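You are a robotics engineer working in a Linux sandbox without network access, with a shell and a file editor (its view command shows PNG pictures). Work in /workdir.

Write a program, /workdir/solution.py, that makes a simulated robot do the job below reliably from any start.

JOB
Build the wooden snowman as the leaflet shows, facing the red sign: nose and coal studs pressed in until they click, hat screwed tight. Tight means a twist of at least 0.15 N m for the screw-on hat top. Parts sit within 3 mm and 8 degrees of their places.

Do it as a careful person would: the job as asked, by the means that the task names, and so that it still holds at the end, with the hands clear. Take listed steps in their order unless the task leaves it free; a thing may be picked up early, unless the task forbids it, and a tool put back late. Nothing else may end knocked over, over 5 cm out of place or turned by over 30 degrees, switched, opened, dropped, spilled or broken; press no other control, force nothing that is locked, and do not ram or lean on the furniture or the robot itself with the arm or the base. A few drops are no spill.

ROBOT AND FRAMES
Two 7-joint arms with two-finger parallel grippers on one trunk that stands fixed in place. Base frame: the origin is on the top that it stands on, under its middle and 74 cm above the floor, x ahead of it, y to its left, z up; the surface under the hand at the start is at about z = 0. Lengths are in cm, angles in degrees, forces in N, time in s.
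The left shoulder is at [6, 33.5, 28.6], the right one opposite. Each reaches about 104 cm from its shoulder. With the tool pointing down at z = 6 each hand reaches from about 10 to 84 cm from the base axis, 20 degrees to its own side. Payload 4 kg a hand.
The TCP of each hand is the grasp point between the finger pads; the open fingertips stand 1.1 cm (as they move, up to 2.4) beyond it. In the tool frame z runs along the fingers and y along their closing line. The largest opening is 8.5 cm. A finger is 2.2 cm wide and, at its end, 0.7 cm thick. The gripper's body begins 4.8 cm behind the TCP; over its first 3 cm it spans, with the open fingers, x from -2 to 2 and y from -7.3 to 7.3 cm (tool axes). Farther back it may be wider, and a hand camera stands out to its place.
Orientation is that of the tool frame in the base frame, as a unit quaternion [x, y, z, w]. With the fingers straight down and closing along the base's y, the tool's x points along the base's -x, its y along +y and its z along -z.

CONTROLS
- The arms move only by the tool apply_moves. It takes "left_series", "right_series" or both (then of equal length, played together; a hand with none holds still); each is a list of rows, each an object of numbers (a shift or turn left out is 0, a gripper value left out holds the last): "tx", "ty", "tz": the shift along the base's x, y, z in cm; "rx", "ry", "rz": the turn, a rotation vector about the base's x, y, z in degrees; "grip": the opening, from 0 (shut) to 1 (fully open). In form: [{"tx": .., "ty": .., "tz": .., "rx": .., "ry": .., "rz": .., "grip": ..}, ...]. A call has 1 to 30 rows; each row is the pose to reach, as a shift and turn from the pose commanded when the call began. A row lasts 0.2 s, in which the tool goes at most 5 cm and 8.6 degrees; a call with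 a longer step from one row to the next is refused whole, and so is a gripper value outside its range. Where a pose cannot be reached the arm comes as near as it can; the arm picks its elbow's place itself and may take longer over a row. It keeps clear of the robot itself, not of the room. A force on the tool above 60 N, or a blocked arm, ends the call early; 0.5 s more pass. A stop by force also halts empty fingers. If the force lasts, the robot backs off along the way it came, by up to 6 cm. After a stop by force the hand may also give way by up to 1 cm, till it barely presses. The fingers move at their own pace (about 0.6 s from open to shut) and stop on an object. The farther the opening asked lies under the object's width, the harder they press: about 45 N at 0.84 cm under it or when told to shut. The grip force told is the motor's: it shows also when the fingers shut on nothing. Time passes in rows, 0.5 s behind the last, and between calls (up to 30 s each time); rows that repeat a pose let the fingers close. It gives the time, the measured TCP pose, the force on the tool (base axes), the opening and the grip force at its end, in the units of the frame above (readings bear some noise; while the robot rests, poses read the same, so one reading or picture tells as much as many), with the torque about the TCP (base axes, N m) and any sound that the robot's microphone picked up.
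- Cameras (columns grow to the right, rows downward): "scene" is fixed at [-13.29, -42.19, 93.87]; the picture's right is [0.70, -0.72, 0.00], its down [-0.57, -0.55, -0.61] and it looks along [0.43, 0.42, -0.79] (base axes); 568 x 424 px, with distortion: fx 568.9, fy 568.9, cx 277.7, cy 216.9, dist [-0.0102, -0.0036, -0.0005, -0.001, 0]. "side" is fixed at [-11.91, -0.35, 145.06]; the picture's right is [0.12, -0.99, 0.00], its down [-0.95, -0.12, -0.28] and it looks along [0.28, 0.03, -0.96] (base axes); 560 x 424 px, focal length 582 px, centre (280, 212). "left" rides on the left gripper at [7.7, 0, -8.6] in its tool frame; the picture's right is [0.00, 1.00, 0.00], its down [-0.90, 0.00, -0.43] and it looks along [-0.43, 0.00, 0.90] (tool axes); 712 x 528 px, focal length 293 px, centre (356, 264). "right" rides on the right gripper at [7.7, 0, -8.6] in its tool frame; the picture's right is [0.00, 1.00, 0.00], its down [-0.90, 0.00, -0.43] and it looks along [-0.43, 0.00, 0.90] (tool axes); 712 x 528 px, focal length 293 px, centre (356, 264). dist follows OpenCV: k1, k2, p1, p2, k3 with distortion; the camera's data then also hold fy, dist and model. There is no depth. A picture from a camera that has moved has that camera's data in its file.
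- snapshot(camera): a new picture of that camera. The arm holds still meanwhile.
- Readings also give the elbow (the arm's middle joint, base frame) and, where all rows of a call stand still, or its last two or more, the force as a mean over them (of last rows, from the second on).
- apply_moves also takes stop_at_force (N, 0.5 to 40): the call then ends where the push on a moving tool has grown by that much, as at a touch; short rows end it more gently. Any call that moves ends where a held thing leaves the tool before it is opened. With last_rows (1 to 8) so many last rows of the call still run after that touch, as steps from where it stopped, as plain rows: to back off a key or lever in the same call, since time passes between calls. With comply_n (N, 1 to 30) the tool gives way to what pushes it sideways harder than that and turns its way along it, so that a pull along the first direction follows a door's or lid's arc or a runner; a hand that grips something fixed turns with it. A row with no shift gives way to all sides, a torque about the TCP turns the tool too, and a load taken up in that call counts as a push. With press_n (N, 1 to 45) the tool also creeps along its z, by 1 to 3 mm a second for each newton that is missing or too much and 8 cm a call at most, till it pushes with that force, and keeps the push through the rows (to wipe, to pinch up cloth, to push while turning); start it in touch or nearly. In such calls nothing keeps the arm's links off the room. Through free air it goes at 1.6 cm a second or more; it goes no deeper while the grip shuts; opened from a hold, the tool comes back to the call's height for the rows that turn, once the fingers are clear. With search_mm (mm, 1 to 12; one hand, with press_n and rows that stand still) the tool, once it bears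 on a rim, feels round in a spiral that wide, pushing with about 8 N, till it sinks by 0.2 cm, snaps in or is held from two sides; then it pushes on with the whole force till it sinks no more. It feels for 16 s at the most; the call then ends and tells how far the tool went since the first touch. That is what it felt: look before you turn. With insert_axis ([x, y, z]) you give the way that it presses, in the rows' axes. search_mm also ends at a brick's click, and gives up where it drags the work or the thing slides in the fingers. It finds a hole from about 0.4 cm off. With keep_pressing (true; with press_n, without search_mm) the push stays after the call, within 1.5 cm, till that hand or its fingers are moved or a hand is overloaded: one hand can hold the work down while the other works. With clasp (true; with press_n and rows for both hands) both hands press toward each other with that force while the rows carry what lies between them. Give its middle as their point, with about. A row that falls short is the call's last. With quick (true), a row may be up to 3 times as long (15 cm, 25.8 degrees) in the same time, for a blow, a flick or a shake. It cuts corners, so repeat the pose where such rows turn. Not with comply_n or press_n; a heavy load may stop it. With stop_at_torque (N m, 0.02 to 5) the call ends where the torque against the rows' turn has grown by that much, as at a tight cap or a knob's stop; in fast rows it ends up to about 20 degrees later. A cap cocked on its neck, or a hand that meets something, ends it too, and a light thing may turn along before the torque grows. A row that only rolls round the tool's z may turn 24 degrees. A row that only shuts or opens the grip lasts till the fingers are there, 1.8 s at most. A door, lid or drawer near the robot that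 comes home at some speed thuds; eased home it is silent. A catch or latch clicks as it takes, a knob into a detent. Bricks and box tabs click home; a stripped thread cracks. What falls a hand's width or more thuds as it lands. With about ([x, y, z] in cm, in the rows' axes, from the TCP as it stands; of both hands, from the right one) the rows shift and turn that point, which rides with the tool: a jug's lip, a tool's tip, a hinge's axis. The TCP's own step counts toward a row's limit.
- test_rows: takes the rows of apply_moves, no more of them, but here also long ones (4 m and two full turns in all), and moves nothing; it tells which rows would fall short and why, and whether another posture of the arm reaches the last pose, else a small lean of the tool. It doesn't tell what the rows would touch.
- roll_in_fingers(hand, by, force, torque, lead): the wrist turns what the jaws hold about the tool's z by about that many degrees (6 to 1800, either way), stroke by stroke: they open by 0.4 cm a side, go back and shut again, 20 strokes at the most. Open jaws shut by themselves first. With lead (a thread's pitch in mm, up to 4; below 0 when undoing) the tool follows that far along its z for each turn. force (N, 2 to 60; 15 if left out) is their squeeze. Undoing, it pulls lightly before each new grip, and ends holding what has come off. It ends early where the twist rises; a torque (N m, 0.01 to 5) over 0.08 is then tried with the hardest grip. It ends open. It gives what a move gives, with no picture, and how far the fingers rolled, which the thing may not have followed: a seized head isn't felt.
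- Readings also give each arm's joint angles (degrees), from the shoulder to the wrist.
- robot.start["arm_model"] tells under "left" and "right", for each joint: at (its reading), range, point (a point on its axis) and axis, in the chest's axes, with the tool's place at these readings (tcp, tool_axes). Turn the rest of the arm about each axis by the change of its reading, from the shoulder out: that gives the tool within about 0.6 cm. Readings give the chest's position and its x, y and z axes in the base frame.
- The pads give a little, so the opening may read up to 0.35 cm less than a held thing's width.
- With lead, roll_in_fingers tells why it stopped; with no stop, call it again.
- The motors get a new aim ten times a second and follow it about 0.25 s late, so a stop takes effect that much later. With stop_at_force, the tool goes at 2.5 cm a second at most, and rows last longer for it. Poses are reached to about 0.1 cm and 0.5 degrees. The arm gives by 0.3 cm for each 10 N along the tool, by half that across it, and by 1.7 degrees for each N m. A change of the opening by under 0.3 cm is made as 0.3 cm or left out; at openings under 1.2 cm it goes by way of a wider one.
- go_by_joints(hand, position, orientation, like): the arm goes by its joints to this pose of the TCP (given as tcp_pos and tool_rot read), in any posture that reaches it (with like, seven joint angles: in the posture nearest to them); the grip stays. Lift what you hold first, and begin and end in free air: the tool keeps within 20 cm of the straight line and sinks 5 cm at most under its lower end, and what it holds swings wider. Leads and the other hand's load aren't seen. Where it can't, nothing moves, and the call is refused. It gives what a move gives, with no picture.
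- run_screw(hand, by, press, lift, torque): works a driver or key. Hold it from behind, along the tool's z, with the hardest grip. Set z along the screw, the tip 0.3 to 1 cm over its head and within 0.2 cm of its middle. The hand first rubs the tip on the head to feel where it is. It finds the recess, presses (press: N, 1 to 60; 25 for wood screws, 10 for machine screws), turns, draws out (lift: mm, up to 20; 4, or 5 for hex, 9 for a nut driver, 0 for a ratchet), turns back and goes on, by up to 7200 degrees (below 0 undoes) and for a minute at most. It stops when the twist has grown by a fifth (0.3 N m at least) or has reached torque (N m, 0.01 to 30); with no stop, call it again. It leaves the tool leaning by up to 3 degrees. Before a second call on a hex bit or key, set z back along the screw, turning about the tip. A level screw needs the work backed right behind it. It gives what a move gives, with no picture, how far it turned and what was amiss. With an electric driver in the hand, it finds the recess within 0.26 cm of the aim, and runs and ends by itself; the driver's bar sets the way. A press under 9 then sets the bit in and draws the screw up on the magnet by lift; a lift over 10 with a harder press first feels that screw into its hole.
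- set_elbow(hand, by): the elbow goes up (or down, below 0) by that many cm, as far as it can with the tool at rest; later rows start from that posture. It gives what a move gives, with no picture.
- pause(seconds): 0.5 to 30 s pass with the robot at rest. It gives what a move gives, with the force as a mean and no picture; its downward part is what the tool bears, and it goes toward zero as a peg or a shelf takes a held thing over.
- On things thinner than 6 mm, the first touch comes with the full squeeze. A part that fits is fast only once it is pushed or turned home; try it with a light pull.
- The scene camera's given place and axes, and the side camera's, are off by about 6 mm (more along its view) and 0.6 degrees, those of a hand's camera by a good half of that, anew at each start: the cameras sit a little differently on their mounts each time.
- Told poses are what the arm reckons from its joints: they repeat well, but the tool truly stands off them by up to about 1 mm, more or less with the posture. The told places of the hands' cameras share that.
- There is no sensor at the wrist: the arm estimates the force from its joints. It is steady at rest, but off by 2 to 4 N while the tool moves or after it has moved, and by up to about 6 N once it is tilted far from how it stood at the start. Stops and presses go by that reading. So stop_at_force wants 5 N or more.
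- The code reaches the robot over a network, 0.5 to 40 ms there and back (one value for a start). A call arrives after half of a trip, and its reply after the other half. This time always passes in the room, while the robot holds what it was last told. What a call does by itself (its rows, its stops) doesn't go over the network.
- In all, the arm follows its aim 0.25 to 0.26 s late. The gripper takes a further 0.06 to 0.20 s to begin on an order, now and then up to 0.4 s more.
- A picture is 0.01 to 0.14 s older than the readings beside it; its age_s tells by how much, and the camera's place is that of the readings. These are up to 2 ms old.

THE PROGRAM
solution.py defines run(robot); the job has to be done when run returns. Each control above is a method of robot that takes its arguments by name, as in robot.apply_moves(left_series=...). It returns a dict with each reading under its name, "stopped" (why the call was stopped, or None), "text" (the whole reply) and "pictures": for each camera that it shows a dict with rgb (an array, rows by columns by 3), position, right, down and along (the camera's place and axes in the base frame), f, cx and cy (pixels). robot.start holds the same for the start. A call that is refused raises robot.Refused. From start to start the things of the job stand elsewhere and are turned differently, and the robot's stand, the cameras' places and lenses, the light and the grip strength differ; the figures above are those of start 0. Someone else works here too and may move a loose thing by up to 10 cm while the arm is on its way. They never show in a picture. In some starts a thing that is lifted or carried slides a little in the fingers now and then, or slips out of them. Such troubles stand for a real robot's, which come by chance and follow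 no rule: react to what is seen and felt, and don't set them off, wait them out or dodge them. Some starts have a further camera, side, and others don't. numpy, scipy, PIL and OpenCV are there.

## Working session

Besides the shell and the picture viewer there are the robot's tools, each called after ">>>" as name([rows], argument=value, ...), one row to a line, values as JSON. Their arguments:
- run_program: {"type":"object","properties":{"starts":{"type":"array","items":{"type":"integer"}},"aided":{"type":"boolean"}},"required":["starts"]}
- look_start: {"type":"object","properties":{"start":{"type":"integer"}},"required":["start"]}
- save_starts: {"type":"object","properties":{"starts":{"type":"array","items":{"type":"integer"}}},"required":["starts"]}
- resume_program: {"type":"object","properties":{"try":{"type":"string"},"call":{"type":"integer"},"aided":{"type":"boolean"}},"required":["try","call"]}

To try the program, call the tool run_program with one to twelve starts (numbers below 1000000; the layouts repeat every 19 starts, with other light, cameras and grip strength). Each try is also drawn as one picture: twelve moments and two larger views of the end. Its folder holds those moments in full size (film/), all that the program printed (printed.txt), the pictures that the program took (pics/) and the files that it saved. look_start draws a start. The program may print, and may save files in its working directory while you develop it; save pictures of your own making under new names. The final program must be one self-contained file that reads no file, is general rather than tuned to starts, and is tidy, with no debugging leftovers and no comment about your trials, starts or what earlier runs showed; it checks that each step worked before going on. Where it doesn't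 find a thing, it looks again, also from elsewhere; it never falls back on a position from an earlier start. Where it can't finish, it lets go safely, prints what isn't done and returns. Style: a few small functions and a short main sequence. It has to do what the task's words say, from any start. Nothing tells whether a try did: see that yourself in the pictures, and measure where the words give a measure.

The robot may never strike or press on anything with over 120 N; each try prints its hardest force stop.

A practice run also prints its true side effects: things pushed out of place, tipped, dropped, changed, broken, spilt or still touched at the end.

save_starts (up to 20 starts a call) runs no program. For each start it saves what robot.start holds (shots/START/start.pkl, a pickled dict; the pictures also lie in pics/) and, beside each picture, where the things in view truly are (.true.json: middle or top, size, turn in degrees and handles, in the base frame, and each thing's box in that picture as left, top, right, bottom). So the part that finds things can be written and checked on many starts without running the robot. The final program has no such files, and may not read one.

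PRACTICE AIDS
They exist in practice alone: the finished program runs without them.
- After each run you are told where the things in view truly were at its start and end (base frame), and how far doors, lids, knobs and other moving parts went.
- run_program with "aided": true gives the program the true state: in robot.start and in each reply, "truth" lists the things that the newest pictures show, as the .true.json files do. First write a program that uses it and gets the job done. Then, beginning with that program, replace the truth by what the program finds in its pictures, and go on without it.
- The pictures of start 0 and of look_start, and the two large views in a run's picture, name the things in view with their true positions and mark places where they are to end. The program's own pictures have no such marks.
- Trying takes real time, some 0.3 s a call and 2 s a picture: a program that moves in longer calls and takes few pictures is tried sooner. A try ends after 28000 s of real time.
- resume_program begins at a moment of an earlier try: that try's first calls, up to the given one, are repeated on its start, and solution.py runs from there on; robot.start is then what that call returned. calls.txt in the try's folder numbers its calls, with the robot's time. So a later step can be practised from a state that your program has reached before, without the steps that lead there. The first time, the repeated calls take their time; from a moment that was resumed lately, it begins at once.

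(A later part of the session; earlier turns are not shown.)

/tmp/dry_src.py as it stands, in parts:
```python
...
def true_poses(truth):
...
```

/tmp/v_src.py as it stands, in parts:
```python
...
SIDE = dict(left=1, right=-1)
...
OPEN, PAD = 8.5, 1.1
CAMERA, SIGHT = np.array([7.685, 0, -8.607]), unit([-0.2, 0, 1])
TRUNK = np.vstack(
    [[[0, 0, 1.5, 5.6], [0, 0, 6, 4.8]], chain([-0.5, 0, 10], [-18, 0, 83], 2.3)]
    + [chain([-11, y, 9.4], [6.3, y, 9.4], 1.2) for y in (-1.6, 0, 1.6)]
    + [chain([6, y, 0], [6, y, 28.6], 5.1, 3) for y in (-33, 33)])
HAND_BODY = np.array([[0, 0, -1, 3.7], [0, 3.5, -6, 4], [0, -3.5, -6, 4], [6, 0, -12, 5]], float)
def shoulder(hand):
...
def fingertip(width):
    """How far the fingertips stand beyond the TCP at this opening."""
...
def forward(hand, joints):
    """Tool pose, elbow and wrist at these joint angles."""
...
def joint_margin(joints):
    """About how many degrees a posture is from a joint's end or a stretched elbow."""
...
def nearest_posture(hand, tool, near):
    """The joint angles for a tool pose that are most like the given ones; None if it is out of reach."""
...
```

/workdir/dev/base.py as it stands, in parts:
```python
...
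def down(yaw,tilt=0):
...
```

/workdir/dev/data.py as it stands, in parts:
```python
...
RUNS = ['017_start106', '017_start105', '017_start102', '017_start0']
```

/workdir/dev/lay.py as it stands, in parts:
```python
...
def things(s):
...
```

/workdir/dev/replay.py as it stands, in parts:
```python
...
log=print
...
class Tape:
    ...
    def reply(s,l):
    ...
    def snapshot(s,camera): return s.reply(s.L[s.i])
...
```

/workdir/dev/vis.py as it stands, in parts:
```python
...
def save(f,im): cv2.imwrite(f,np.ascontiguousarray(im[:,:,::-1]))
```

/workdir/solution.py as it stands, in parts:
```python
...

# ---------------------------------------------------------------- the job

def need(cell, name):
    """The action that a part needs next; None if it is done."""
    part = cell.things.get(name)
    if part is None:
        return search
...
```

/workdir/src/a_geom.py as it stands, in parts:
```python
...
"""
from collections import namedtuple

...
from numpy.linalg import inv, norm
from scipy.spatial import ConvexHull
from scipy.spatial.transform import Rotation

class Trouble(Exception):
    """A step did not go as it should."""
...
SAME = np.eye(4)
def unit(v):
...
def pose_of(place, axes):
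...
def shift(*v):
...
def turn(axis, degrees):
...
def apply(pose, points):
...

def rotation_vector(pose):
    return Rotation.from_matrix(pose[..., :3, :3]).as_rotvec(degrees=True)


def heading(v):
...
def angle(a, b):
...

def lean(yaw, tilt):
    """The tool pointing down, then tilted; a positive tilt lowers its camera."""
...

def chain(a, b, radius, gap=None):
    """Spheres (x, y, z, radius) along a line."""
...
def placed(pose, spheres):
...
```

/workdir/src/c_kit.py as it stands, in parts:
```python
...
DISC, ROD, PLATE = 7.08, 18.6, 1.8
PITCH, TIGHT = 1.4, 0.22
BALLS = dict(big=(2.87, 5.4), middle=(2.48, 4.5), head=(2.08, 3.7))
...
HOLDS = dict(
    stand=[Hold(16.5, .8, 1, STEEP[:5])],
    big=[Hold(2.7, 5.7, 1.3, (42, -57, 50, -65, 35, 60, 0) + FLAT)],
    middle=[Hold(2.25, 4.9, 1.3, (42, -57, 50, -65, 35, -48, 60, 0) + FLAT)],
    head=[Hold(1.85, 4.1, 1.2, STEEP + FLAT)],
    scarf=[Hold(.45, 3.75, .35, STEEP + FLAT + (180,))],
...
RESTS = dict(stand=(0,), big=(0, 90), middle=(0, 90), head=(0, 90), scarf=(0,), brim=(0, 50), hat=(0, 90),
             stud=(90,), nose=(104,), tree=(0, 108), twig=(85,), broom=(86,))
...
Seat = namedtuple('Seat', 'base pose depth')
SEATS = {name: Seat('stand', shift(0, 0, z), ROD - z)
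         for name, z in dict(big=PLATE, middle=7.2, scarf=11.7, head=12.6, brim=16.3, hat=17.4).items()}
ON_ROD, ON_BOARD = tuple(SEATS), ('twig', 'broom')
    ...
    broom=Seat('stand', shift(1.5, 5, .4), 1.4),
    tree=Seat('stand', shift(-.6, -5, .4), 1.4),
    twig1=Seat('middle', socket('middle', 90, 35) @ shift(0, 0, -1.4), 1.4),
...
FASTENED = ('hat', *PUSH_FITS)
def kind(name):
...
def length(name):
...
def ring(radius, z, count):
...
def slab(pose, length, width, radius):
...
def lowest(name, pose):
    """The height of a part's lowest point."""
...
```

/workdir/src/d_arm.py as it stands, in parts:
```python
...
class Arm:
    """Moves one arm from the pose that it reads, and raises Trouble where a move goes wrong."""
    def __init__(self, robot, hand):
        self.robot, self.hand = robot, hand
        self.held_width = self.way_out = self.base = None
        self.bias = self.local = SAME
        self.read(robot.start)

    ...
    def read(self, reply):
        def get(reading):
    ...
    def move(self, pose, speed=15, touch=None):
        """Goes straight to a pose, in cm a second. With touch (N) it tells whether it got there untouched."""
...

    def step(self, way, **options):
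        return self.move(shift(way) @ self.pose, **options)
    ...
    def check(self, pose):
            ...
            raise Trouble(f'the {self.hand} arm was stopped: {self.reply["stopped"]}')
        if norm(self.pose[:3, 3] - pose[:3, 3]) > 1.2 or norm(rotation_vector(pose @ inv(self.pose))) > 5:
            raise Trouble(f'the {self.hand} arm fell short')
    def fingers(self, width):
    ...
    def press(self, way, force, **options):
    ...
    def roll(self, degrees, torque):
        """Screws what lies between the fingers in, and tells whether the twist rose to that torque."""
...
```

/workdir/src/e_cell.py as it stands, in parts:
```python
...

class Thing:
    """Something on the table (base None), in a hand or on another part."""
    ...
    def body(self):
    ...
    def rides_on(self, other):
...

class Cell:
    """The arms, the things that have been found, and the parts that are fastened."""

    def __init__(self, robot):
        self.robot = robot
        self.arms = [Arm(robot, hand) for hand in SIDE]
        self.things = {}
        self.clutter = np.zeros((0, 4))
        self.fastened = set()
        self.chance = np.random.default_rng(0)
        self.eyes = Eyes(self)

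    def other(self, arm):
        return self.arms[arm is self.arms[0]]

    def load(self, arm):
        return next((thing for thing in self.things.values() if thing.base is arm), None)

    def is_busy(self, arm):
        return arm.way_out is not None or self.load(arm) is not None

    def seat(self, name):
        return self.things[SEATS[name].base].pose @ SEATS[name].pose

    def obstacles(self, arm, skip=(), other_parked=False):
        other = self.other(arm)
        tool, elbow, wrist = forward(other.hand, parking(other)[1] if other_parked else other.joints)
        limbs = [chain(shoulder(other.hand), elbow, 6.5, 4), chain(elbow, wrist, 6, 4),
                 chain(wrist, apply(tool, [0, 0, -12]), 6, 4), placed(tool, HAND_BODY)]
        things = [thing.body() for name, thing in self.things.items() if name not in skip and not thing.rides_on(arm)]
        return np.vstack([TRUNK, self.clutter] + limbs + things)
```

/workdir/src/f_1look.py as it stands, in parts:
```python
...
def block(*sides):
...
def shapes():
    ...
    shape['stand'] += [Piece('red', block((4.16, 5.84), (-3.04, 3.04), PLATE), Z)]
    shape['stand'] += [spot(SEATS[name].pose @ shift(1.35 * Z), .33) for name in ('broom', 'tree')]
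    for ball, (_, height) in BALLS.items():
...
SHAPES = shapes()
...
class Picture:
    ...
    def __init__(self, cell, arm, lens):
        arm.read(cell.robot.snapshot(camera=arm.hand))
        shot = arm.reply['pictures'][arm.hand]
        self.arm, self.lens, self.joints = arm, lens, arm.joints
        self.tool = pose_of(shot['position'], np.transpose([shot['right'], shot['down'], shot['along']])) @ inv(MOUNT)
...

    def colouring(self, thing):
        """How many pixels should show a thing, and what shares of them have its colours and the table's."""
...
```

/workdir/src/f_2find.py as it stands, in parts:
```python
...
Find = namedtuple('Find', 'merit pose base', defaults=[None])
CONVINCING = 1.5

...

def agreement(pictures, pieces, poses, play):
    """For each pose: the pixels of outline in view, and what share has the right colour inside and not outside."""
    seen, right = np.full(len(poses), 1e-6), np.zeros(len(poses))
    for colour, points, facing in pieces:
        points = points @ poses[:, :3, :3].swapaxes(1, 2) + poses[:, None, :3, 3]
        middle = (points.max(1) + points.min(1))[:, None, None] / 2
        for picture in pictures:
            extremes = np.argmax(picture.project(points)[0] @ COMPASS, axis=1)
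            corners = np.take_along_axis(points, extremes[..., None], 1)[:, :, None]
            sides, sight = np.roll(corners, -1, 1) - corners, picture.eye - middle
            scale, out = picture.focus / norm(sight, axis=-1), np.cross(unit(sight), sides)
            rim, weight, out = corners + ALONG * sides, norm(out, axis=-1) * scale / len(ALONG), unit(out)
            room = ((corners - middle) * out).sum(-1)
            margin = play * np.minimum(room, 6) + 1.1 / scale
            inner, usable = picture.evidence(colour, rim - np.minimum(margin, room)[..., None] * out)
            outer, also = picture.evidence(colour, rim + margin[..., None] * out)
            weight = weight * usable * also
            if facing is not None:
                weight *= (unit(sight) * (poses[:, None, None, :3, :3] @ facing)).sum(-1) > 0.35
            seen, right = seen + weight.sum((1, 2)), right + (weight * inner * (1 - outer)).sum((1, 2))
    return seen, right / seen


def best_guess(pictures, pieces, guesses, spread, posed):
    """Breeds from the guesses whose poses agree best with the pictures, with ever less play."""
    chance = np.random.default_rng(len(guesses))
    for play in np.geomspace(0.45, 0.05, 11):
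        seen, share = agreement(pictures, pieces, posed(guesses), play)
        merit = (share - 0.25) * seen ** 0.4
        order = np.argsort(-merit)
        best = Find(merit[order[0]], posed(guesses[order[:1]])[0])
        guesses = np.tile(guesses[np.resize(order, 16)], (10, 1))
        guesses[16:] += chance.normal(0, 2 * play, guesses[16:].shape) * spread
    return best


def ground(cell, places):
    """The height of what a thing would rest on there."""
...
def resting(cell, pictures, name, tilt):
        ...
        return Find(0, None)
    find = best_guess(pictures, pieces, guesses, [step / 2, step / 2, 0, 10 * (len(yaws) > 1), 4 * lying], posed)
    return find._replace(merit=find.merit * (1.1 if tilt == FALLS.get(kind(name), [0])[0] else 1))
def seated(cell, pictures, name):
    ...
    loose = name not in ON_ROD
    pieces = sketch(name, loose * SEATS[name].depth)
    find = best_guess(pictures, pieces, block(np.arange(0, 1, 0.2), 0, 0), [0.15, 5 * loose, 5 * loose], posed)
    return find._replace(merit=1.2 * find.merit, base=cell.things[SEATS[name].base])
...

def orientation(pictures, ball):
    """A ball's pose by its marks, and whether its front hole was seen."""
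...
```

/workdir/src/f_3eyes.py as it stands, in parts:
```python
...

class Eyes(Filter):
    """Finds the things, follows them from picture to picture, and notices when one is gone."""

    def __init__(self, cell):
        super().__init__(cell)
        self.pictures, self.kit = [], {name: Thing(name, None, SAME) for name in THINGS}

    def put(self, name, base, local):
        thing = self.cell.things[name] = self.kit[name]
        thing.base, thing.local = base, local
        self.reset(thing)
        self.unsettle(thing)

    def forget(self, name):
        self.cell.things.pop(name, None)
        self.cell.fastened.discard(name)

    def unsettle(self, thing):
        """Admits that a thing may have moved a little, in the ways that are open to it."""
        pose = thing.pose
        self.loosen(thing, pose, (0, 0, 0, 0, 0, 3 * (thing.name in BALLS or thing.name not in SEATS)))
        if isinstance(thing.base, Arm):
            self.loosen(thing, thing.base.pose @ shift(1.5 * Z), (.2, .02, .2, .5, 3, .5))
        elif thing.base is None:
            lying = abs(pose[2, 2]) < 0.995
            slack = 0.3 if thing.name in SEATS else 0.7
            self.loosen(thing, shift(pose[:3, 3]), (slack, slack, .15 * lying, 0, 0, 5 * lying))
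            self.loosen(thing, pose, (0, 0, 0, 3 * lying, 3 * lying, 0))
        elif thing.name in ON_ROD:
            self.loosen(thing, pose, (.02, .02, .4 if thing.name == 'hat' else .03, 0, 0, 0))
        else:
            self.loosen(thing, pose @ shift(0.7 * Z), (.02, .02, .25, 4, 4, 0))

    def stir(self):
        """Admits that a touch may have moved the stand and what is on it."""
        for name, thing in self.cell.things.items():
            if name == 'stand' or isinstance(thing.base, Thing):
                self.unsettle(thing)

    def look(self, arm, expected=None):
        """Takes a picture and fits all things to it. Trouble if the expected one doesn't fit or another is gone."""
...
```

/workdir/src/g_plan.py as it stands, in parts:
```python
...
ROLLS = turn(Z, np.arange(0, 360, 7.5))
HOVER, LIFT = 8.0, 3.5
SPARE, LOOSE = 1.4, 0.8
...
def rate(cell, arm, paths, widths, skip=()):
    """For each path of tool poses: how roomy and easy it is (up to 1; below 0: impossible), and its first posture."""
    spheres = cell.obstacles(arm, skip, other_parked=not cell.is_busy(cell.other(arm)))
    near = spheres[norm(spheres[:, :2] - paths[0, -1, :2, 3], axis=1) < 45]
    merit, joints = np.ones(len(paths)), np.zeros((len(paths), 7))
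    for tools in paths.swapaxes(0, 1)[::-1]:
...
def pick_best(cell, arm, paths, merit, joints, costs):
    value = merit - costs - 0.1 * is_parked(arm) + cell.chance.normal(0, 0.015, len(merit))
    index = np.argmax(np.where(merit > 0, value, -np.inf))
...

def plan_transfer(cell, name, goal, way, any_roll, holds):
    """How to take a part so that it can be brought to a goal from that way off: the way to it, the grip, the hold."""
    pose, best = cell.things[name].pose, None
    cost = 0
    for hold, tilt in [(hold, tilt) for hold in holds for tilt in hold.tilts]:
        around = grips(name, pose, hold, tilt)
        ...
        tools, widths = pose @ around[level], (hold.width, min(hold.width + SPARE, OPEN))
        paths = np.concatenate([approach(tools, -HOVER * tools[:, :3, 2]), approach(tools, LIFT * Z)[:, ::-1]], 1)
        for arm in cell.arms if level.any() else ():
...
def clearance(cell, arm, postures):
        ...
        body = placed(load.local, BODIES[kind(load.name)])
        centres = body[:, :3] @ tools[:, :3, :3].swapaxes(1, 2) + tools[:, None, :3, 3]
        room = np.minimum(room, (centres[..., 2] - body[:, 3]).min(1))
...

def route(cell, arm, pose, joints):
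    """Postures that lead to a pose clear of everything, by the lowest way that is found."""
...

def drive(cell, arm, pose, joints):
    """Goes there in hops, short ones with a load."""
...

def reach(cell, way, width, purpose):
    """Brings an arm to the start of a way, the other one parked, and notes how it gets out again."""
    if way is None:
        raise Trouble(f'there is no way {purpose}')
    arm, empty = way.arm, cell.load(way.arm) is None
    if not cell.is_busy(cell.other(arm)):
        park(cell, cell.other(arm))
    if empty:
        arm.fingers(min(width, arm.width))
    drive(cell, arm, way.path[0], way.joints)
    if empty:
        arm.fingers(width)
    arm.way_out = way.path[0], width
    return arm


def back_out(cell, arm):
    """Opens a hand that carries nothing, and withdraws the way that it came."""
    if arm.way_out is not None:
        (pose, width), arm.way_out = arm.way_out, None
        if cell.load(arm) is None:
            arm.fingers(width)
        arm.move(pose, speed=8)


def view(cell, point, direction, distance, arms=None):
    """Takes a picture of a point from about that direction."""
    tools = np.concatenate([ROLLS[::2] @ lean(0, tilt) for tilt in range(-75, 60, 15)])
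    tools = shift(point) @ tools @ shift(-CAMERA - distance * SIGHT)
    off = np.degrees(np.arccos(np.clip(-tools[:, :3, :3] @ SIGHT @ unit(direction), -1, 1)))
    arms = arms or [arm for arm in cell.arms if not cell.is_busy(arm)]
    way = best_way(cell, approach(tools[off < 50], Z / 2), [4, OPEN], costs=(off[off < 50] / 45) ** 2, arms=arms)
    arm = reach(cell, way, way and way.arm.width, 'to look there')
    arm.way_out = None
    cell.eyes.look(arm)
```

```bash
cd /workdir/runs; awk '/>> fetch tree/,0' 017_start105/log.txt | cut -c1-190 | grep -v 'truth \(scarf\|head\|middle\|big\|broom\|stand\|stud\|hat\|brim\|nose\)' | head -60; awk '/>> take brim/,/>> fetch hat/' 017_start105/log.txt | cut -c1-170 | tail -32
```

```text
>> fetch tree
   plan tree [30.05 19.05  0.8 ] ('left', 0.75, 'h', 2.1, 'tilt 20', 'cam', 'low') 1.5s
>> take tree
   way to the tree left 0.75 z [-0.11  0.33 -0.94] x [ 0.29 -0.89 -0.34]
[589] 1244s go_by l [26.33 -9.22 12.87] F [-0.2 -0.4  1.9] Tz -0.06 w 2.44 0.1 [70 44  0 79 10 75 17] dq 0  {'stops so far': 1} 
[590] 1247s go_by l [ 18.9  -22.71  11.4 ] F [-0.6 -2.2  2.1] Tz -0.16 w 2.44 0.0 [76 62  0 42 -1 96 -4] dq 0  {'stops so far': 1} 
[591] 1248s apply l [ 18.9  -22.71  11.39] F [-0.6 -2.2  2.2] Tz -0.16 w 4.56 0.1 [76 62  0 42 -1 96 -4]   {'stops so far': 1} 
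[592] snap left
[593] 1249s apply l [ 18.91 -22.38  10.39] F [-0.4 -1.7  2.2] Tz -0.15 w 4.56 0.1 [76 62  0 44 -1 94 -4]   {'stops so far': 1} 
[594] 1252s apply l [ 18.05 -20.09   3.89] F [-0.4 -0.9  2.3] Tz -0.02 w 4.56 0.0 [76 63  0 56 -1 82 -4] {'stop_at_force': 12}  {'stops so far': 1} 
[595] 1253s apply l [ 18.14 -20.12   3.84] F [-2.  -1.5  2.4] Tz -0.17 w 4.56 0.1 [76 63 -1 56 -1 82 -4]   {'stops so far': 1} 
[596] 1254s apply l [ 18.13 -20.12   3.84] F [-2.  -1.6  2.4] Tz -0.18 w 3.12 37.6 [76 63 -1 56 -1 82 -4]   {'stops so far': 1} 
[597] 1256s apply l [ 18.17 -20.15   7.36] F [ 0.4 -0.9  0.5] Tz -0.08 w 3.12 38.1 [76 60 -1 54 -1 85 -4]   {'stops so far': 1} 
>> insert tree
   way to the place of the tree left 0.68 z [-0.15 -0.31 -0.94] x [ 0.42  0.84 -0.34]
[598] 1260s go_by l [ 18.73 -21.85  14.01] F [-0.7 -1.7 -0.1] Tz -0.06 w 3.12 37.9 [76 59 -1 43 -1 97 -4] dq 0  {'stops so far': 1} 
[599] 1262s go_by l [ 18.88 -22.27  21.04] F [-2.1 -0.5  0.9] Tz -0.03 w 3.12 37.8 [ 76  59  -1  32  -1 109  -4] dq 1  {'stops so far': 1} 
[600] 1263s go_by l [ 30.49 -24.37  27.13] F [-1.2 -1.8  0.5] Tz -0.03 w 3.12 38.0 [64 52 -1 33 -5 99 -7] dq 2  {'stops so far': 1} 
[601] 1264s go_by l [ 42.79 -23.16  35.42] F [0.1 0.2 1. ] Tz 0.03 w 3.12 37.8 [ 51  45  -3  33  -7  89 -12] dq 2  {'stops so far': 1} 
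[602] 1266s go_by l [ 52.75 -19.14  43.99] F [0.8 1.2 4.2] Tz 0.02 w 0.0 25.6 [ 41  39  -6  32  -7  82 -15] dq 2 stopped (left hand): the held thing left the tool; the comma {'heard': 'thud'
!! insert the part slipped out of the fingers
>> recover tree
>> search tree
>> survey
   way to look there left 0.91 z [ 0. -0. -1.] x [-0.71  0.71 -0.  ]
[603] 1270s go_by l [51.86  8.37 39.93] F [-0.7 -1.9  1.5] Tz 0.22 w 0.0 25.8 [ 23  19  -3  68  -4  80 -78] dq 0  {'stops so far': 1} 
[604] 1274s go_by l [35.55 29.9  32.84] F [ 1.1 -1.9  1.7] Tz 0.09 w 0.0 25.0 [  10   -1    5  104    0   78 -141] dq 4  {'stops so far': 1} 
[605] snap left
   way to look there left 0.86 z [ 0.    0.26 -0.97] x [0.   0.97 0.26]
[606] 1276s go_by l [13.83 21.7  33.85] F [ 0.4 -2.5  1.5] Tz -0.02 w 0.0 25.0 [  25  -16  -30  113    1   93 -143] dq 3  {'stops so far': 1} 
[607] snap left
   way to look there left 0.94 z [ 0.  0. -1.] x [-0.97 -0.26 -0.  ]
[608] 1281s go_by l [17.68 15.28 34.39] F [-0.6 -1.9  1.3] Tz 0.0 w 0.0 25.5 [ 39  -8 -19 107   1  88 -61] dq 0  {'stops so far': 1} 
[609] 1286s go_by l [21.37  8.39 34.11] F [-0.3 -0.2  2.5] Tz 0.01 w 0.0 25.3 [ 42   0 -16 100   0  83  22] dq 6  {'stops so far': 1} 
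[610] 1291s go_by l [24.53  1.34 32.97] F [ 0.3 -2.8  1.4] Tz -0.03 w 0.0 25.7 [ 58   8  -2  94   0  78 105] dq 1  {'stops so far': 1} 
[611] snap left
   way to look there right 0.83 z [ 0. -0. -1.] x [-0.87  0.5  -0.  ]
[612] 1293s go_by l [37.84 18.71 34.34] F [-0.4 -3.2  2.1] Tz -0.03 w 0.0 25.6 [24  5  0 94  0 81 77] dq 0  {'stops so far': 1} 
[613] 1295s go_by l [38.41 39.49 35.69] F [ 0.4 -2.3  2.1] Tz 0.04 w 0.0 25.4 [-7  2  5 95  0 83 49] dq 5  {'stops so far': 1} 
[614] 1298s go_by l [27.34 55.69 36.95] F [ 0.  -2.2  1.4] Tz -0.1 w 0.0 25.2 [-24  -1  23  96   0  85  20] dq 22  {'stops so far': 1} 
[615] 1301s go_by l [ 9.92 62.03 37.98] F [ 1.7 -0.4  2.2] Tz 0.04 w 0.0 25.8 [-74  -3   8  96   0  87  -8] dq 8  {'stops so far': 1} 
[616] 1304s go_by r [ 24.4  -57.49  35.65] F [-1.6 -1.4  1.1] Tz 0.17 w 2.11 0.0 [-63   0  -9  98   0  83  44] dq 9  {'stops so far': 1} 
[617] 1308s go_by r [ 35.06 -45.8   33.1 ] F [-0.4 -0.8  1.9] Tz 0.07 w 2.11 0.0 [-26   2  -2 101   0  78  94] dq 2  {'stops so far': 1} 
[618] 1311s go_by r [ 38.57 -29.97  30.64] F [ 0.  -2.8 -0.2] Tz 0.25 w 2.11 0.1 [  0   4  -6 103   0  74 145] dq 5  {'stops so far': 1} 
[619] snap right
   way to look there right 0.87 z [ 0.48 -0.13 -0.87] x [ 0.84 -0.22  0.5 ]
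[620] 1317s go_by r [ 24.03 -13.8   30.52] F [ 0.  -0.5 -0.5] Tz 0.07 w 2.11 0.1 [ 23   0 -25 108   2  78  47] dq 3  {'stops so far': 1} 
[621] 1322s go_by r [  7.03 -12.99  29.62] F [ 1.   0.7 -0.4] Tz 0.09 w 2.11 0.1 [ 33  -4 -59 113   5  83 -52] dq 2  {'stops so far': 1} 
[622] 1328s go_by r [ -1.74 -21.37  28.34] F [1.7 0.7 0.6] Tz -0.08 w 2.11 0.1 [  42  -14  -87  118    4   86 -142] dq 6  {'stops so far': 1} 
[623] snap right
   way to look there right 0.94 z [ 0. -0. -1.] x [-0.97  0.26 -0.  ]
[624] 1332s go_by r [  0.49 -12.51  31.47] F [-0.7 -1.2  1. ] Tz 0.02 w 2.11 0.1 [ 50  -5 -58 109   4  85 -62] dq 2  {'stops so far': 1} 
[625] 1338s go_by r [ 9.65 -4.74 33.65] F [-1. -1.  0.] Tz 0.16 w 2.11 0.1 [ 43   1 -41 100   2  83  21] dq 13  {'stops so far': 1} 
[626] 1342s go_by r [24.1  -1.97 34.3 ] F [-1.7 -0.2  0.1] Tz 0.29 w 2.11 0.1 [ 57   7  -3  92   0  81 105] dq 2  {'stops so far': 1} 
[627] snap right
>> fetch tree
   plan tree [30.05 19.05  0.8 ] ('right', 0.69, 'h', 2.1, 'tilt 20', 'cam', 'low') 1.2s
>> take tree
   way to the tree right 0.69 z [-0.33  0.07 -0.94] x [ 0.92 -0.2  -0.34]
[628] 1348s go_by r [34.04 -3.57 26.75] F [-0.8 -1.2  0.2] Tz 0.0 w 2.11 0.2 [42 22  0 88 -6 79 37] dq 0  {'stops so far': 1} 
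[223] 443s apply r [10.02 -1.56  3.1 ] F [-0.9 -0.7  1.6] Tz 0.07 w 2.59 38.2 [  29   52  -53  126 -139  -30 -112]    
[224] 444s apply r [10.07 -1.58  6.58] F [ 1.3  0.2 -0.4] Tz 0.32 w 2.59 37.6 [  25   48  -59  125 -144  -36 -110]    
>> insert brim
   way to the place of the brim right 0.9 z [ 0.27  0.21 -0.94] x [0.75 0.57 0.34]
[225] 446s go_by r [12.04  1.39 13.36] F [ 0.2 -0.2 -1.3] Tz 0.12 w 2.56 38.4 [  20   43  -68  116 -152  -48 -106] dq 3   
[226] 448s go_by r [12.71  2.37 21.28] F [-0.3  0.  -0.5] Tz -0.06 w 2.56 37.8 [  15   39  -78  108 -157  -62 -107] dq 3   
[227] 449s go_by r [11.98  1.39 29.75] F [-0.7  0.6 -0.4] Tz -0.06 w 2.56 37.9 [   9   35  -88  100 -163  -75 -106] dq 4   
[228] 450s go_by r [10.   -1.6  38.01] F [ 1.5 -0.2  0. ] Tz 0.07 w 2.56 37.9 [   3   31  -98   91 -169  -88 -105] dq 5   
[229] 452s go_by r [11.96  1.57 36.46] F [-0.6 -1.3  2.4] Tz 0.03 w 2.56 37.7 [  12   38  -99   89 -157  -89  -82] dq 9   
[230] 455s go_by r [14.18  4.44 35.13] F [-1.  -0.9  0.8] Tz 0.05 w 2.56 37.6 [  16   30  -82   87 -163  -84  -38] dq 2   
[231] 458s go_by r [16.81  6.95 34.22] F [-0.7 -0.5  1.1] Tz 0.0 w 2.56 37.9 [  22   28  -73   84 -161  -82   -5] dq 2   
[232] 460s go_by r [19.7   9.17 33.97] F [-1.6 -1.6  0.7] Tz 0.29 w 2.56 38.2 [  27   26  -65   82 -158  -80   30] dq 2   
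[233] 462s go_by r [22.7  11.18 34.48] F [-0.4 -1.6  0.9] Tz 0.17 w 2.56 37.8 [  32   24  -57   80 -156  -78   64] dq 2   
[234] 465s go_by r [26.02 12.83 35.84] F [-0.6 -0.6 -0.1] Tz 0.23 w 2.56 37.7 [  38   23  -48   78 -154  -76   99] dq 2   
[235] 467s go_by r [29.26 14.12 38.04] F [-1.5 -0.9  0.7] Tz 0.23 w 2.56 37.0 [  44   21  -40   76 -152  -74  133] dq 3   
[236] 469s go_by r [29.9  14.59 30.96] F [ 0.3 -0.1  0.5] Tz 0.33 w 2.56 38.0 [  44   23  -39   86 -148  -63  127] dq 3   
[237] 470s go_by r [29.19 14.07 23.91] F [0.7 0.7 0.5] Tz 0.2 w 2.56 37.8 [  45   26  -37   95 -144  -53  121] dq 3   
[238] snap right
     truth brim [29.1, 14.1, 21.0] 172.0 2 model [29.12 14.01 21.36] 180
[239] 471s apply r [29.34 13.88 23.26] F [-1.4  0.9  2. ] Tz 0.21 w 2.56 37.1 [  44   26  -37   96 -143  -51  121]    
[240] snap right
     truth brim [29.3, 13.9, 20.3] 172.0 2 model [29.25 13.94 20.35] 180
[241] 472s apply r [29.32 14.09 22.48] F [-0.8  0.   1.1] Tz 0.08 w 2.56 37.7 [  45   27  -36   97 -142  -50  120]    
[242] 473s apply r [29.23 13.94 22.41] F [-0.4  0.8  1. ] Tz 0.04 w 2.56 37.4 [  45   27  -36   97 -142  -50  119]    
[243] 474s apply r [29.26 13.91 20.82] F [-0.7  0.1  2.1] Tz 0.03 w 2.56 38.0 [  46   28  -36   99 -141  -48  118] {'stop_at_force': 8}   
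[244] 476s apply r [29.33 13.96 19.83] F [-2.2 -1.1  4.3] Tz 0.08 w 2.56 38.0 [  46   29  -35  100 -140  -46  116] {'stop_at_force': 10}   
[245] snap right
     truth brim [29.2, 14.0, 16.9] 172.0 1 model [29.23 14.01 16.92] 180
[246] 477s apply r [29.32 13.94 19.72] F [0.1 0.2 1.9] Tz 0.12 w 3.4 0.0 [  47   28  -34  100 -140  -45  116]    
[247] 478s apply r [29.3  14.04 23.89] F [-1.1  0.6  0.6] Tz -0.07 w 3.4 0.0 [  44   26  -37   95 -144  -52  121]    
[248] snap right
>> fetch hat
```

```bash
cd /workdir; cp -r src /tmp/src_before_rewrite; python - <<'EOF'
import re
def sub(f, old, new, count=1):
    s = open(f).read(); assert s.count(old) >= 1, (f, old); open(f, 'w').write(s.replace(old, new) if count == 0 else s.replace(old, new, count))

sub('src/a_geom.py', 'from collections import namedtuple', 'from collections import Counter, namedtuple')
sub('src/a_geom.py', 'from scipy.spatial import ConvexHull\n', '')
sub('src/a_geom.py', 'def lean(yaw, tilt):', '''def differ(a, b, cm, degrees):
    return norm(a[:3, 3] - b[:3, 3]) > cm or norm(rotation_vector(a @ inv(b))) > degrees


def lean(yaw, tilt):''')
sub('src/c_kit.py', "tree=Seat('stand', shift(-.6, -5, .4), 1.4)", "tree=Seat('stand', shift(-.6, -5, .6), 1.2)")

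# ---- arm
sub('src/d_arm.py', '''        self.held_width = self.way_out = self.base = None
''', '''        self.held_width = self.way_out = self.base = None
        self.course, self.attempts = [], 0
''')
sub('src/d_arm.py', '''    def step(self, way''', '''    def settle(self, pose):
        """Goes to a pose that is near, and takes up what the arm misses it by."""
        for _ in range(3):
            if differ(self.pose, pose, 0.05, 0.6):
                self.move(pose, speed=5)

    def step(self, way''')
sub('src/d_arm.py', "        if norm(self.pose[:3, 3] - pose[:3, 3]) > 1.2 or norm(rotation_vector(pose @ inv(self.pose))) > 5:", "        if differ(self.pose, pose, 1.2, 5):")

# ---- cell
s = open('src/e_cell.py').read()
s = s[:s.index('class Cell:')] + '''class Cell:
    """The arms, the things that have been found, and how far the job has got."""

    def __init__(self, robot):
        self.robot = robot
        self.arms = [Arm(robot, hand) for hand in SIDE]
        self.things, self.clutter, self.site = {}, UNSEEN, None
        self.fastened, self.inspected, self.setbacks = set(), False, Counter()
        self.chance, self.daring = np.random.default_rng(0), 0
        self.eyes = Eyes(self)

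    def other(self, arm):
        return self.arms[arm is self.arms[0]]

    def load(self, arm):
        return next((thing for thing in self.things.values() if thing.base is arm), None)

    def is_busy(self, arm):
        return arm.way_out is not None or self.load(arm) is not None

    def is_seated(self, name):
        return name in self.things and isinstance(self.things[name].base, Thing)

    def seat(self, name):
        return self.things[SEATS[name].base].pose @ SEATS[name].pose

    def obstacles(self, arm, skip=(), planning=False):
        """Spheres that an arm has to keep clear of. Plans count on the other arm being parked unless it is busy."""
        other = self.other(arm)
        postures = [other.joints, *other.course] if self.is_busy(other) or not planning else [parking(other)[1]]
        spheres = [thing.body() for name, thing in self.things.items() if name not in skip and not thing.rides_on(arm)]
        for tool, elbow, wrist in zip(*forward(other.hand, np.array(postures))):
            spheres += [chain(shoulder(other.hand), elbow, 6.5, 4), chain(elbow, wrist, 6, 4),
                        chain(wrist, apply(tool, [0, 0, -12]), 6, 4), placed(tool, HAND_BODY)]
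        return np.vstack([TRUNK, self.clutter] + spheres)
'''
s = s.replace('''class Thing:''', '''UNSEEN = np.vstack([slab(shift(30, 0, 7), 60, 120, 12), chain([66, -40, 14], [66, 60, 14], 14, 8)])


class Thing:''')
open('src/e_cell.py', 'w').write(s)

# ---- look
sub('src/f_1look.py', '''        arm.read(cell.robot.snapshot(camera=arm.hand))
        shot = arm.reply['pictures'][arm.hand]
''', '''        reply = cell.robot.snapshot(camera=arm.hand)
        for each in cell.arms:
            each.read(reply)
        shot = reply['pictures'][arm.hand]
''')
sub('src/f_1look.py', "shape['stand'] += [spot(SEATS[name].pose @ shift(1.35 * Z), .33) for name in ('broom', 'tree')]", "shape['stand'] += [spot(shift(*SEATS[name].pose[:2, 3], PLATE - .05), .33) for name in ('broom', 'tree')]")
sub('src/f_1look.py', '''    def colouring(self, thing):''', '''    def showing(self, thing, points):
        """The pixels of these points, and whether that thing (None: the table) should show there."""
        pixels, depths = self.project(points)
        own = np.array([patch.thing is thing and patch.piece.colour != 'limb' for patch in self.patches])
        return pixels, own[sample(self.shown, pixels)] & self.within(pixels, depths)

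    def colouring(self, thing):''')

# ---- find
s = open('src/f_2find.py').read()
s = s.replace('CONVINCING = 1.5', 'CONVINCING = 1.8')
s = s[:s.index('def agreement')] + '''def agreement(pictures, pieces, poses, play):
    """For each pose: how much of its outline has the right colour inside and not outside."""
    seen, right = np.full(len(poses), 1e-6), np.zeros(len(poses))
    for colour, points, _ in pieces:
        points = carried(poses, points)
        middle = (points.max(1) + points.min(1))[:, None, None] / 2
        for picture in pictures:
            extremes = np.argmax(picture.project(points)[0] @ COMPASS, axis=1)
            corners = np.take_along_axis(points, extremes[..., None], 1)[:, :, None]
            sides, sight = np.roll(corners, -1, 1) - corners, picture.eye - middle
            scale, out = picture.focus / norm(sight, axis=-1), np.cross(unit(sight), sides)
            rim, weight, out = corners + ALONG * sides, norm(out, axis=-1) * scale / len(ALONG), unit(out)
            room = ((corners - middle) * out).sum(-1)
            margin = play * np.minimum(room, 6) + 1.1 / scale
            inner, usable = picture.evidence(colour, rim - np.minimum(margin, room)[..., None] * out)
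            outer, also = picture.evidence(colour, rim + margin[..., None] * out)
            weight = weight * usable * also
            seen, right = seen + weight.sum((1, 2)), right + (weight * inner * (1 - outer)).sum((1, 2))
    return (right / seen - 0.25) * seen ** 0.4


def best_guess(judge, guesses, spread, posed):
    """Breeds from the guesses whose poses are judged best, with ever less play."""
    chance = np.random.default_rng(len(guesses))
    for play in np.geomspace(0.45, 0.05, 11):
        merit = judge(posed(guesses), play)
        order = np.argsort(-merit)
        best = Find(merit[order[0]], posed(guesses[order[:1]])[0])
        guesses = np.tile(guesses[np.resize(order, 16)], (10, 1))
        guesses[16:] += chance.normal(0, 2 * play, guesses[16:].shape) * spread
    return best


''' + s[s.index('def ground'):s.index('def orientation')] + '''def darkness(pictures, ball, poses):
    """For each pose of a ball and each of its marks: how plainly a hole shows there; below 0 where none does."""
    marks = SHAPES[ball.name][1:]
    places = carried(poses, np.array([mark.points.mean(0) for mark in marks]))
    outward, total = np.array([mark.facing for mark in marks]) @ poses[:, :3, :3].swapaxes(1, 2), 0
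    for picture in pictures:
        pixels, own = picture.showing(ball, places)
        holes = cv2.GaussianBlur(picture.like['hole'], (0, 0), 0.13 * picture.focus / norm(picture.eye - places[0, 0]))
        facing = np.clip(4 * (unit(picture.eye - places) * outward).sum(-1) - 1.2, 0, 1)
        total += own * facing * (sample(holes, pixels) - 0.25)
    return total


def orientation(pictures, ball):
    """A ball's pose by its marks, and whether its front hole was seen."""
    half = BALLS[ball.name][1] / 2 * Z

    def posed(guesses):
        first, tilt, last = guesses.T
        return shift(apply(ball.pose, half)) @ turn(Z, first) @ turn(Y, tilt) @ turn(Z, last) @ shift(-half)

    def best(firsts, tilts, lasts, spread):
        return best_guess(lambda poses, _: darkness(pictures, ball, poses).sum(1), block(firsts, tilts, lasts), spread, posed)

    find, around = best(range(0, 360, 4), 0, 0, [2, 0, 0]), range(0, 360, 10)
    if ball.base is None:
        others = best(range(0, 360, 4), 180, 0, [2, 0, 0]), best(around, range(25, 156, 10), around, [5, 5, 5])
        log('   orient', ball.name, *['%.2f' % f.merit for f in [find, *others]])  # DEBUG
        find = max(find._replace(merit=1.2 * find.merit + 0.25), *others, key=lambda find: find.merit)
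    log('   marks', darkness(pictures, ball, find.pose[None])[0])  # DEBUG
    return find.pose, darkness(pictures, ball, find.pose[None])[0, 0] > 0.2


def clutter(cell, pictures):
    """Spheres for the wall behind the leaflet, and for places that show neither bare table nor a known thing."""
    places, seen, bare = block(range(14, 71, 4), range(-72, 73, 4), 0), False, False
    for picture in pictures:
        picture.draw(cell)
        pixels, open_table = picture.showing(None, places[:, None] + ring(1.4, 0, 5))
        seen |= open_table.all(1)
        bare |= (open_table * sample(picture.like['table'], pixels)).max(1) > 0.05
    taken = places[seen & ~bare]
    wall = apply(cell.things['leaflet'].pose, 18 * Y) if 'leaflet' in cell.things else 48 * X
    return np.r_[np.c_[taken + 4 * Z, np.full(len(taken), 4)], [[*wall + 1000 * X + 30 * Z, 1000]]]
'''
s = s.replace("best_guess(pictures, pieces, guesses, [step / 2, step / 2, 0, 10 * (len(yaws) > 1), 4 * lying], posed)",
              "best_guess(partial(agreement, pictures, pieces), guesses, spread, posed)")
s = s.replace("    find = best_guess(partial(agreement, pictures, pieces), guesses, spread", "    spread = step / 2, step / 2, 0, 10 * (len(yaws) > 1), 4 * lying\n    find = best_guess(partial(agreement, pictures, pieces), guesses, spread")
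s = s.replace("""    pieces = sketch(name, loose * SEATS[name].depth)
    find = best_guess(pictures, pieces, block(np.arange(0, 1, 0.2), 0, 0), [0.15, 5 * loose, 5 * loose], posed)""",
"""    judge = partial(agreement, pictures, sketch(name, loose * SEATS[name].depth))
    find = best_guess(judge, block(np.arange(0, 1, 0.2), 0, 0), [0.15, 5 * loose, 5 * loose], posed)""")
open('src/f_2find.py', 'w').write(s)
sub('src/a_geom.py', 'from collections import Counter, namedtuple\n', 'from collections import Counter, namedtuple\nfrom functools import partial\n')
sub('src/a_geom.py', 'def rotation_vector(pose):', '''def carried(poses, points):
    return points @ poses[:, :3, :3].swapaxes(1, 2) + poses[:, None, :3, 3]


def rotation_vector(pose):''')

# ---- eyes
s = open('src/f_3eyes.py').read()
s = s[:s.index('class Eyes(Filter):')] + '''class Eyes(Filter):
    """Finds the things, follows them from picture to picture, and notices when one is gone."""

    def __init__(self, cell):
        super().__init__(cell)
        self.pictures, self.lost, self.kit = [], {}, {name: Thing(name, None, SAME) for name in THINGS}

    def put(self, name, base, local, roll_known=True):
        thing = self.cell.things[name] = self.kit[name]
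        thing.base, thing.local = base, local
        self.lost.pop(name, None)
        self.reset(thing)
        self.unsettle(thing)
        self.loosen(thing, thing.pose, (0, 0, 0, 0, 0, 40 * (name in BALLS and not roll_known)))

    def forget(self, name):
        """Notes a thing as lost, with all that is on it."""
        for thing in list(self.cell.things.values()):
            if thing.name == name or thing.rides_on(self.kit[name]):
                self.lost[thing.name] = self.cell.things.pop(thing.name).pose[:3, 3]

    def unsettle(self, thing):
        """Admits that a thing may have moved a little, in the ways that are open to it."""
        pose = thing.pose
        self.loosen(thing, pose, (0, 0, 0, 0, 0, 3 * (thing.name in BALLS or thing.name not in SEATS)))
        if isinstance(thing.base, Arm):
            self.loosen(thing, thing.base.pose @ shift(1.5 * Z), (.2, .02, .2, .5, 2, .5))
        elif thing.base is None:
            lying = abs(pose[2, 2]) < 0.995
            slack = 0.3 if thing.name in SEATS else 0.7
            self.loosen(thing, shift(pose[:3, 3]), (slack, slack, .15 * lying, 0, 0, 5 * lying))
            self.loosen(thing, pose, (0, 0, 0, 3 * lying, 3 * lying, 0))
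        elif thing.name in ON_ROD:
            self.loosen(thing, pose, (.02, .02, .3 if thing.name == 'hat' else .03, 0, 0, 0))
        else:
            self.loosen(thing, pose @ shift(0.7 * Z), (.02, .02, .2, 3, 3, 0))

    def stir(self, *names):
        """Admits that a touch may have moved these things, the stand, and the balls that can still turn on it."""
        turning = [ball for ball in BALLS if self.cell.is_seated(ball) and not self.cell.is_seated('hat')]
        for name, thing in self.cell.things.items():
            if name in ('stand', *turning, *names):
                self.unsettle(thing)

    def is_amiss(self, picture, thing, expected):
        """Whether a thing isn't where it is thought to be; one that is expected there has to fit well."""
        area, own, bare = picture.colouring(thing)
        matches = self.matches.get(thing.name, [])
        unfit = len(matches) > 15 and np.mean(matches) < 0.3
        if expected or unfit or area > 40 and bare > .5: log('     see', thing.name, '*' * expected, '%d %.2f %.2f' % (area, own, bare), len(matches), '%.2f' % np.mean(matches or [0]))  # DEBUG
        if isinstance(thing.base, Arm):
            return False
        if unfit:
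            self.unsettle(thing)
        return area > 40 and (bare > 0.7 or expected and (own < 0.35 or unfit))

    def look(self, arm, *expected):
        """Takes a picture and fits all things to it. What is amiss is sought anew, and raises Trouble."""
        picture = Picture(self.cell, arm, self.lenses[arm])
        self.pictures = self.pictures[-7:] + [picture]
        self.refine(picture)
        amiss = [name for name, thing in self.cell.things.items() if self.is_amiss(picture, thing, name in expected)]
        for name in amiss:
            self.forget(name)
        if amiss:
            self.find(1)
            raise Trouble(f'not where it should be: {", ".join(amiss)}')

    def find(self, count):
        """Seeks what is missing in the last so many pictures, the large things first."""
        pictures = self.pictures[-count:]
        for name in THINGS:
            missing = [rival for rival in (BALLS if name in BALLS else [name]) if rival not in self.cell.things]
            for picture in pictures if missing else ():
                picture.draw(self.cell)
            finds = {rival: locate(self.cell, pictures, rival, self.kit[rival].base is not None) for rival in missing}
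            name = max(finds, key=lambda rival: finds[rival].merit, default=None)
            if name and finds[name].merit > CONVINCING:
                _, pose, base = finds[name]
                self.put(name, base, inv(base.pose) @ pose if base else pose, roll_known=False)
                for picture in sorted(pictures, key=lambda picture: norm(picture.eye - pose[:3, 3])):
                    self.refine(picture, [name])

    def orient(self, ball, count):
        """Finds how a ball is turned from the last so many pictures, and tells whether its front was seen."""
        pose, sure = orientation(self.pictures[-count:], ball)
        if ball.base is None:
            pose = shift((ground(self.cell, pose[None, :3, 3])[0] - lowest(ball.name, pose)) * Z) @ pose
        self.put(ball.name, ball.base, inv(ball.base.pose) @ pose if ball.base else pose, roll_known=sure)
        self.refine(self.pictures[-1], [ball.name])
        return sure
'''
open('src/f_3eyes.py', 'w').write(s)

# ---- plan
f = 'src/g_plan.py'
sub(f, "HOVER, LIFT = 8.0, 3.5", """VIEWS = np.concatenate([ROLLS[::2] @ lean(0, tilt) for tilt in range(-90, 60, 15)])
HOVER, LIFT = 8.0, 3.5""")
sub(f, '''    spheres = cell.obstacles(arm, skip, other_parked=not cell.is_busy(cell.other(arm)))
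    near = spheres[norm(spheres[:, :2] - paths[0, -1, :2, 3], axis=1) < 45]
''', '''    spheres = cell.obstacles(arm, skip, planning=True)
    near = spheres[norm(spheres[:, :3] - paths[:, -1, :3, 3].mean(0), axis=1) - spheres[:, 3] < 55]
''')
sub(f, "cell.chance.normal(0, 0.015, len(merit))", "cell.chance.normal(0, 0.015 + cell.daring, len(merit))")
sub(f, "def plan_transfer(", '''def lift_of(part):
    """The way that a part is lifted: out of its hole, or straight up."""
    return LIFT * (Z if part.base is None else part.pose[:3, 2])


def plan_transfer(''')
sub(f, '''    pose, best = cell.things[name].pose, None
    cost = 0
''', '''    pose, lift, best, cost = cell.things[name].pose, lift_of(cell.things[name]), None, 0
''')
sub(f, "approach(tools, LIFT * Z)[:, ::-1]], 1)", "approach(tools, lift)[:, ::-1]], 1)")
sub(f, "centres = body[:, :3] @ tools[:, :3, :3].swapaxes(1, 2) + tools[:, None, :3, 3]", "centres = carried(tools, body[:, :3])")
s = open(f).read()
s = s[:s.index('def route(')] + '''def detours(cell, arm, pose, joints):
    """Ever more roundabout ways to a pose, as lists of postures; a load is kept low for as long as there's hope."""
    start = nearest_posture(arm.hand, arm.pose, arm.joints)
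    start = arm.joints if start is None else start
    for wildness, height in product((0, 1, 2), range(3, 39, 5)):
        for attempt in range(10 if wildness or cell.load(arm) else 2):
            back = cell.chance.uniform(0, 4 + 4 * wildness, 2) * (attempt > 0)
            ends = [raised(arm.hand, arm.pose, start, height, back[0]), raised(arm.hand, pose, joints, height, back[1])]
            middle = np.mean(ends, axis=0) + cell.chance.normal(0, 15 * wildness, 7)
            if attempt:
                place = forward(arm.hand, np.array(ends))[0][:, :3, 3].mean(0) + cell.chance.normal(0, [11, 11, 2])
                middle = nearest_posture(arm.hand, pose_of(place, forward(arm.hand, middle)[0][:3, :3]), middle)
            if middle is not None:
                yield [start, ends[0], *[middle][:attempt], ends[1], joints], 1 if wildness else 1.8


def route(cell, arm, pose, joints):
    """Postures that lead to a pose clear of everything; near both ends the room may be less."""
    for corners, wanted in detours(cell, arm, pose, joints):
        postures = between(corners, 2.5)
        room, places = clearance(cell, arm, postures)
        gone = np.r_[0, np.cumsum(norm(np.diff(places, axis=0), axis=1))]
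        needed = np.minimum(room[0] + 0.1 * gone, room[-1] + 0.1 * (gone[-1] - gone)) - 0.15
        margins = joint_margin(postures)
        if (room > np.minimum(needed, wanted)).all() and margins.min() > min(margins[0], -5) - 1:
            return corners
    raise Trouble(f'there is no free way for the {arm.hand} arm')


''' + s[s.index('def drive('):s.index('def reach(')] + '''def reach(cell, way, width, purpose):
    """Brings an arm to the start of a way, the other one parked, and notes where it will go and how it gets out."""
    if way is None:
        raise Trouble(f'there is no way {purpose}')
    arm, empty = way.arm, cell.load(way.arm) is None
    if not cell.is_busy(cell.other(arm)):
        park(cell, cell.other(arm))
    if empty:
        arm.fingers(min(width, arm.width))
    drive(cell, arm, way.path[0], way.joints)
    if empty:
        arm.fingers(width)
    ahead = [nearest_posture(arm.hand, tool, arm.joints) for tool in way.path[[len(way.path) // 2, -1]]]
    arm.way_out, arm.course = (way.path[0, :3, 3], width), [joints for joints in ahead if joints is not None]
    return arm


def back_out(cell, arm):
    """Opens a hand that carries nothing, and withdraws the way that it came."""
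    way_out, arm.way_out, arm.course = arm.way_out, None, []
    if way_out:
        place, width = way_out
        if cell.load(arm) is None:
            arm.fingers(width)
        if norm(place - arm.pose[:3, 3]) > 0.5:
            arm.step(place - arm.pose[:3, 3], speed=8)


def view(cell, point, directions, distance, arms=None):
    """Brings a free hand to where its camera sees a point from about one of these directions; returns its arm."""
    arms, backs = arms or [arm for arm in cell.arms if not cell.is_busy(arm)], -VIEWS[:, :3, :3] @ SIGHT
    off = np.arccos(np.clip((backs @ unit(np.reshape(directions, (-1, 3))).T).max(1), -1, 1))
    spheres = cell.obstacles(arms[0], planning=True)
    spheres = spheres[norm(spheres[:, :3] - point, axis=1) - spheres[:, 3] < distance]
    hidden = sum((norm(point + far * backs[:, None] - spheres[:, :3], axis=-1) < spheres[:, 3]).any(1)
                 for far in np.geomspace(3.5, distance, 9))
    tools = shift(point) @ VIEWS @ shift(-CAMERA - distance * SIGHT)
    way = best_way(cell, approach(tools, Z / 2), [2, OPEN], costs=1.6 * off ** 2 + 0.2 * hidden, arms=arms)
    arm = reach(cell, way, way and way.arm.width, 'to look there')
    arm.way_out, arm.course = None, []
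    return arm
'''
open(f, 'w').write(s)
sub('src/a_geom.py', 'from functools import partial\n', 'from functools import partial\nfrom itertools import product\n')
EOF
cat > src/h_job.py <<'EOF'
# ---------------------------------------------------------------- looking about

def survey(cell):
    """Looks over the whole table from above, each time from other places, and finds what is missing."""
    for arm in sorted(cell.arms, key=is_parked):
        for x, y in ((38, 28), (14, 28), (24, 2)):
            point = [x, y * SIDE[arm.hand], 0] + cell.chance.normal(0, 1 + 60 * cell.daring, 3) * (X + Y)
            cell.eyes.look(view(cell, point, Z - 0.25 * X, 42, [arm]))
    cell.eyes.find(6)
    cell.clutter = clutter(cell, cell.eyes.pictures[-6:])


def search(cell, name):
    """Looks for a thing from two sides where it was last; failing that, everywhere."""
    if name in cell.eyes.lost:
        point = cell.eyes.lost.pop(name) * (X + Y) + 3 * Z
        for side in (1, -1):
            cell.eyes.look(view(cell, point, [-0.4, 0.5 * side, 1], 32))
        cell.eyes.find(2)
    else:
        survey(cell)
    if name not in cell.things:
        raise Trouble(f'the {kind(name)} is not in sight')


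def face(cell, name):
    """Looks at a ball from its front, going round it till the front shows."""
    ball = cell.things[name]
    front = ball.pose[:3, 0] * (X + Y) if ball.base else -X
    for count, yaw in enumerate((0, 100, -100, 180), 1):
        middle = apply(ball.pose, BALLS[name][1] / 2 * Z)
        cell.eyes.look(view(cell, middle, apply(turn(Z, yaw), front) + 0.7 * Z, 21), name)
        if cell.eyes.orient(ball, count):
            return
    if ball.base:
        raise Trouble(f'the front of the {name} ball is not in sight')


def inspect(cell, name):
    """Measures the finished snowman anew, from its front and from both sides."""
    cell.eyes.stir(*SEATS)
    for yaw in (-60, 0, 60):
        pose = cell.things[name].pose @ turn(Z, yaw)
        cell.eyes.look(view(cell, apply(pose, 10 * Z), pose[:3, 0] + 0.6 * Z, 27), *SEATS)
    cell.inspected = True


# ---------------------------------------------------------------- taking and putting down

def widths_of(arm):
    return arm.width, arm.width + LOOSE


def close_in(arm, tool, name):
    """Brings open fingers round a part, feeling for what may be in the way."""
    arm.move(tool @ shift(0, 0, (inv(tool) @ arm.pose)[2, 3] + 1))
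    if not arm.move(tool, touch=12):
        raise Trouble(f'something is in the way to the {kind(name)}')
    arm.move(tool)


def take(cell, name, plan):
    """Looks at a part from just before it, grips it and lifts it."""
    (way, grip, hold), part = plan, cell.things[name]
    arm = reach(cell, way, min(hold.width + SPARE, OPEN), f'to the {kind(name)}')
    planned, lift = part.pose @ grip, lift_of(part)
    cell.eyes.look(arm, name)
    if differ(part.pose @ grip, planned, 0.8, 10):
        raise Trouble(f'the {kind(name)} does not lie as it seemed to')
    close_in(arm, part.pose @ grip, name)
    arm.fingers(0)
    if abs(arm.width - hold.width) > 0.4:
        cell.eyes.forget(name)
        raise Trouble(f'the fingers missed the {kind(name)}')
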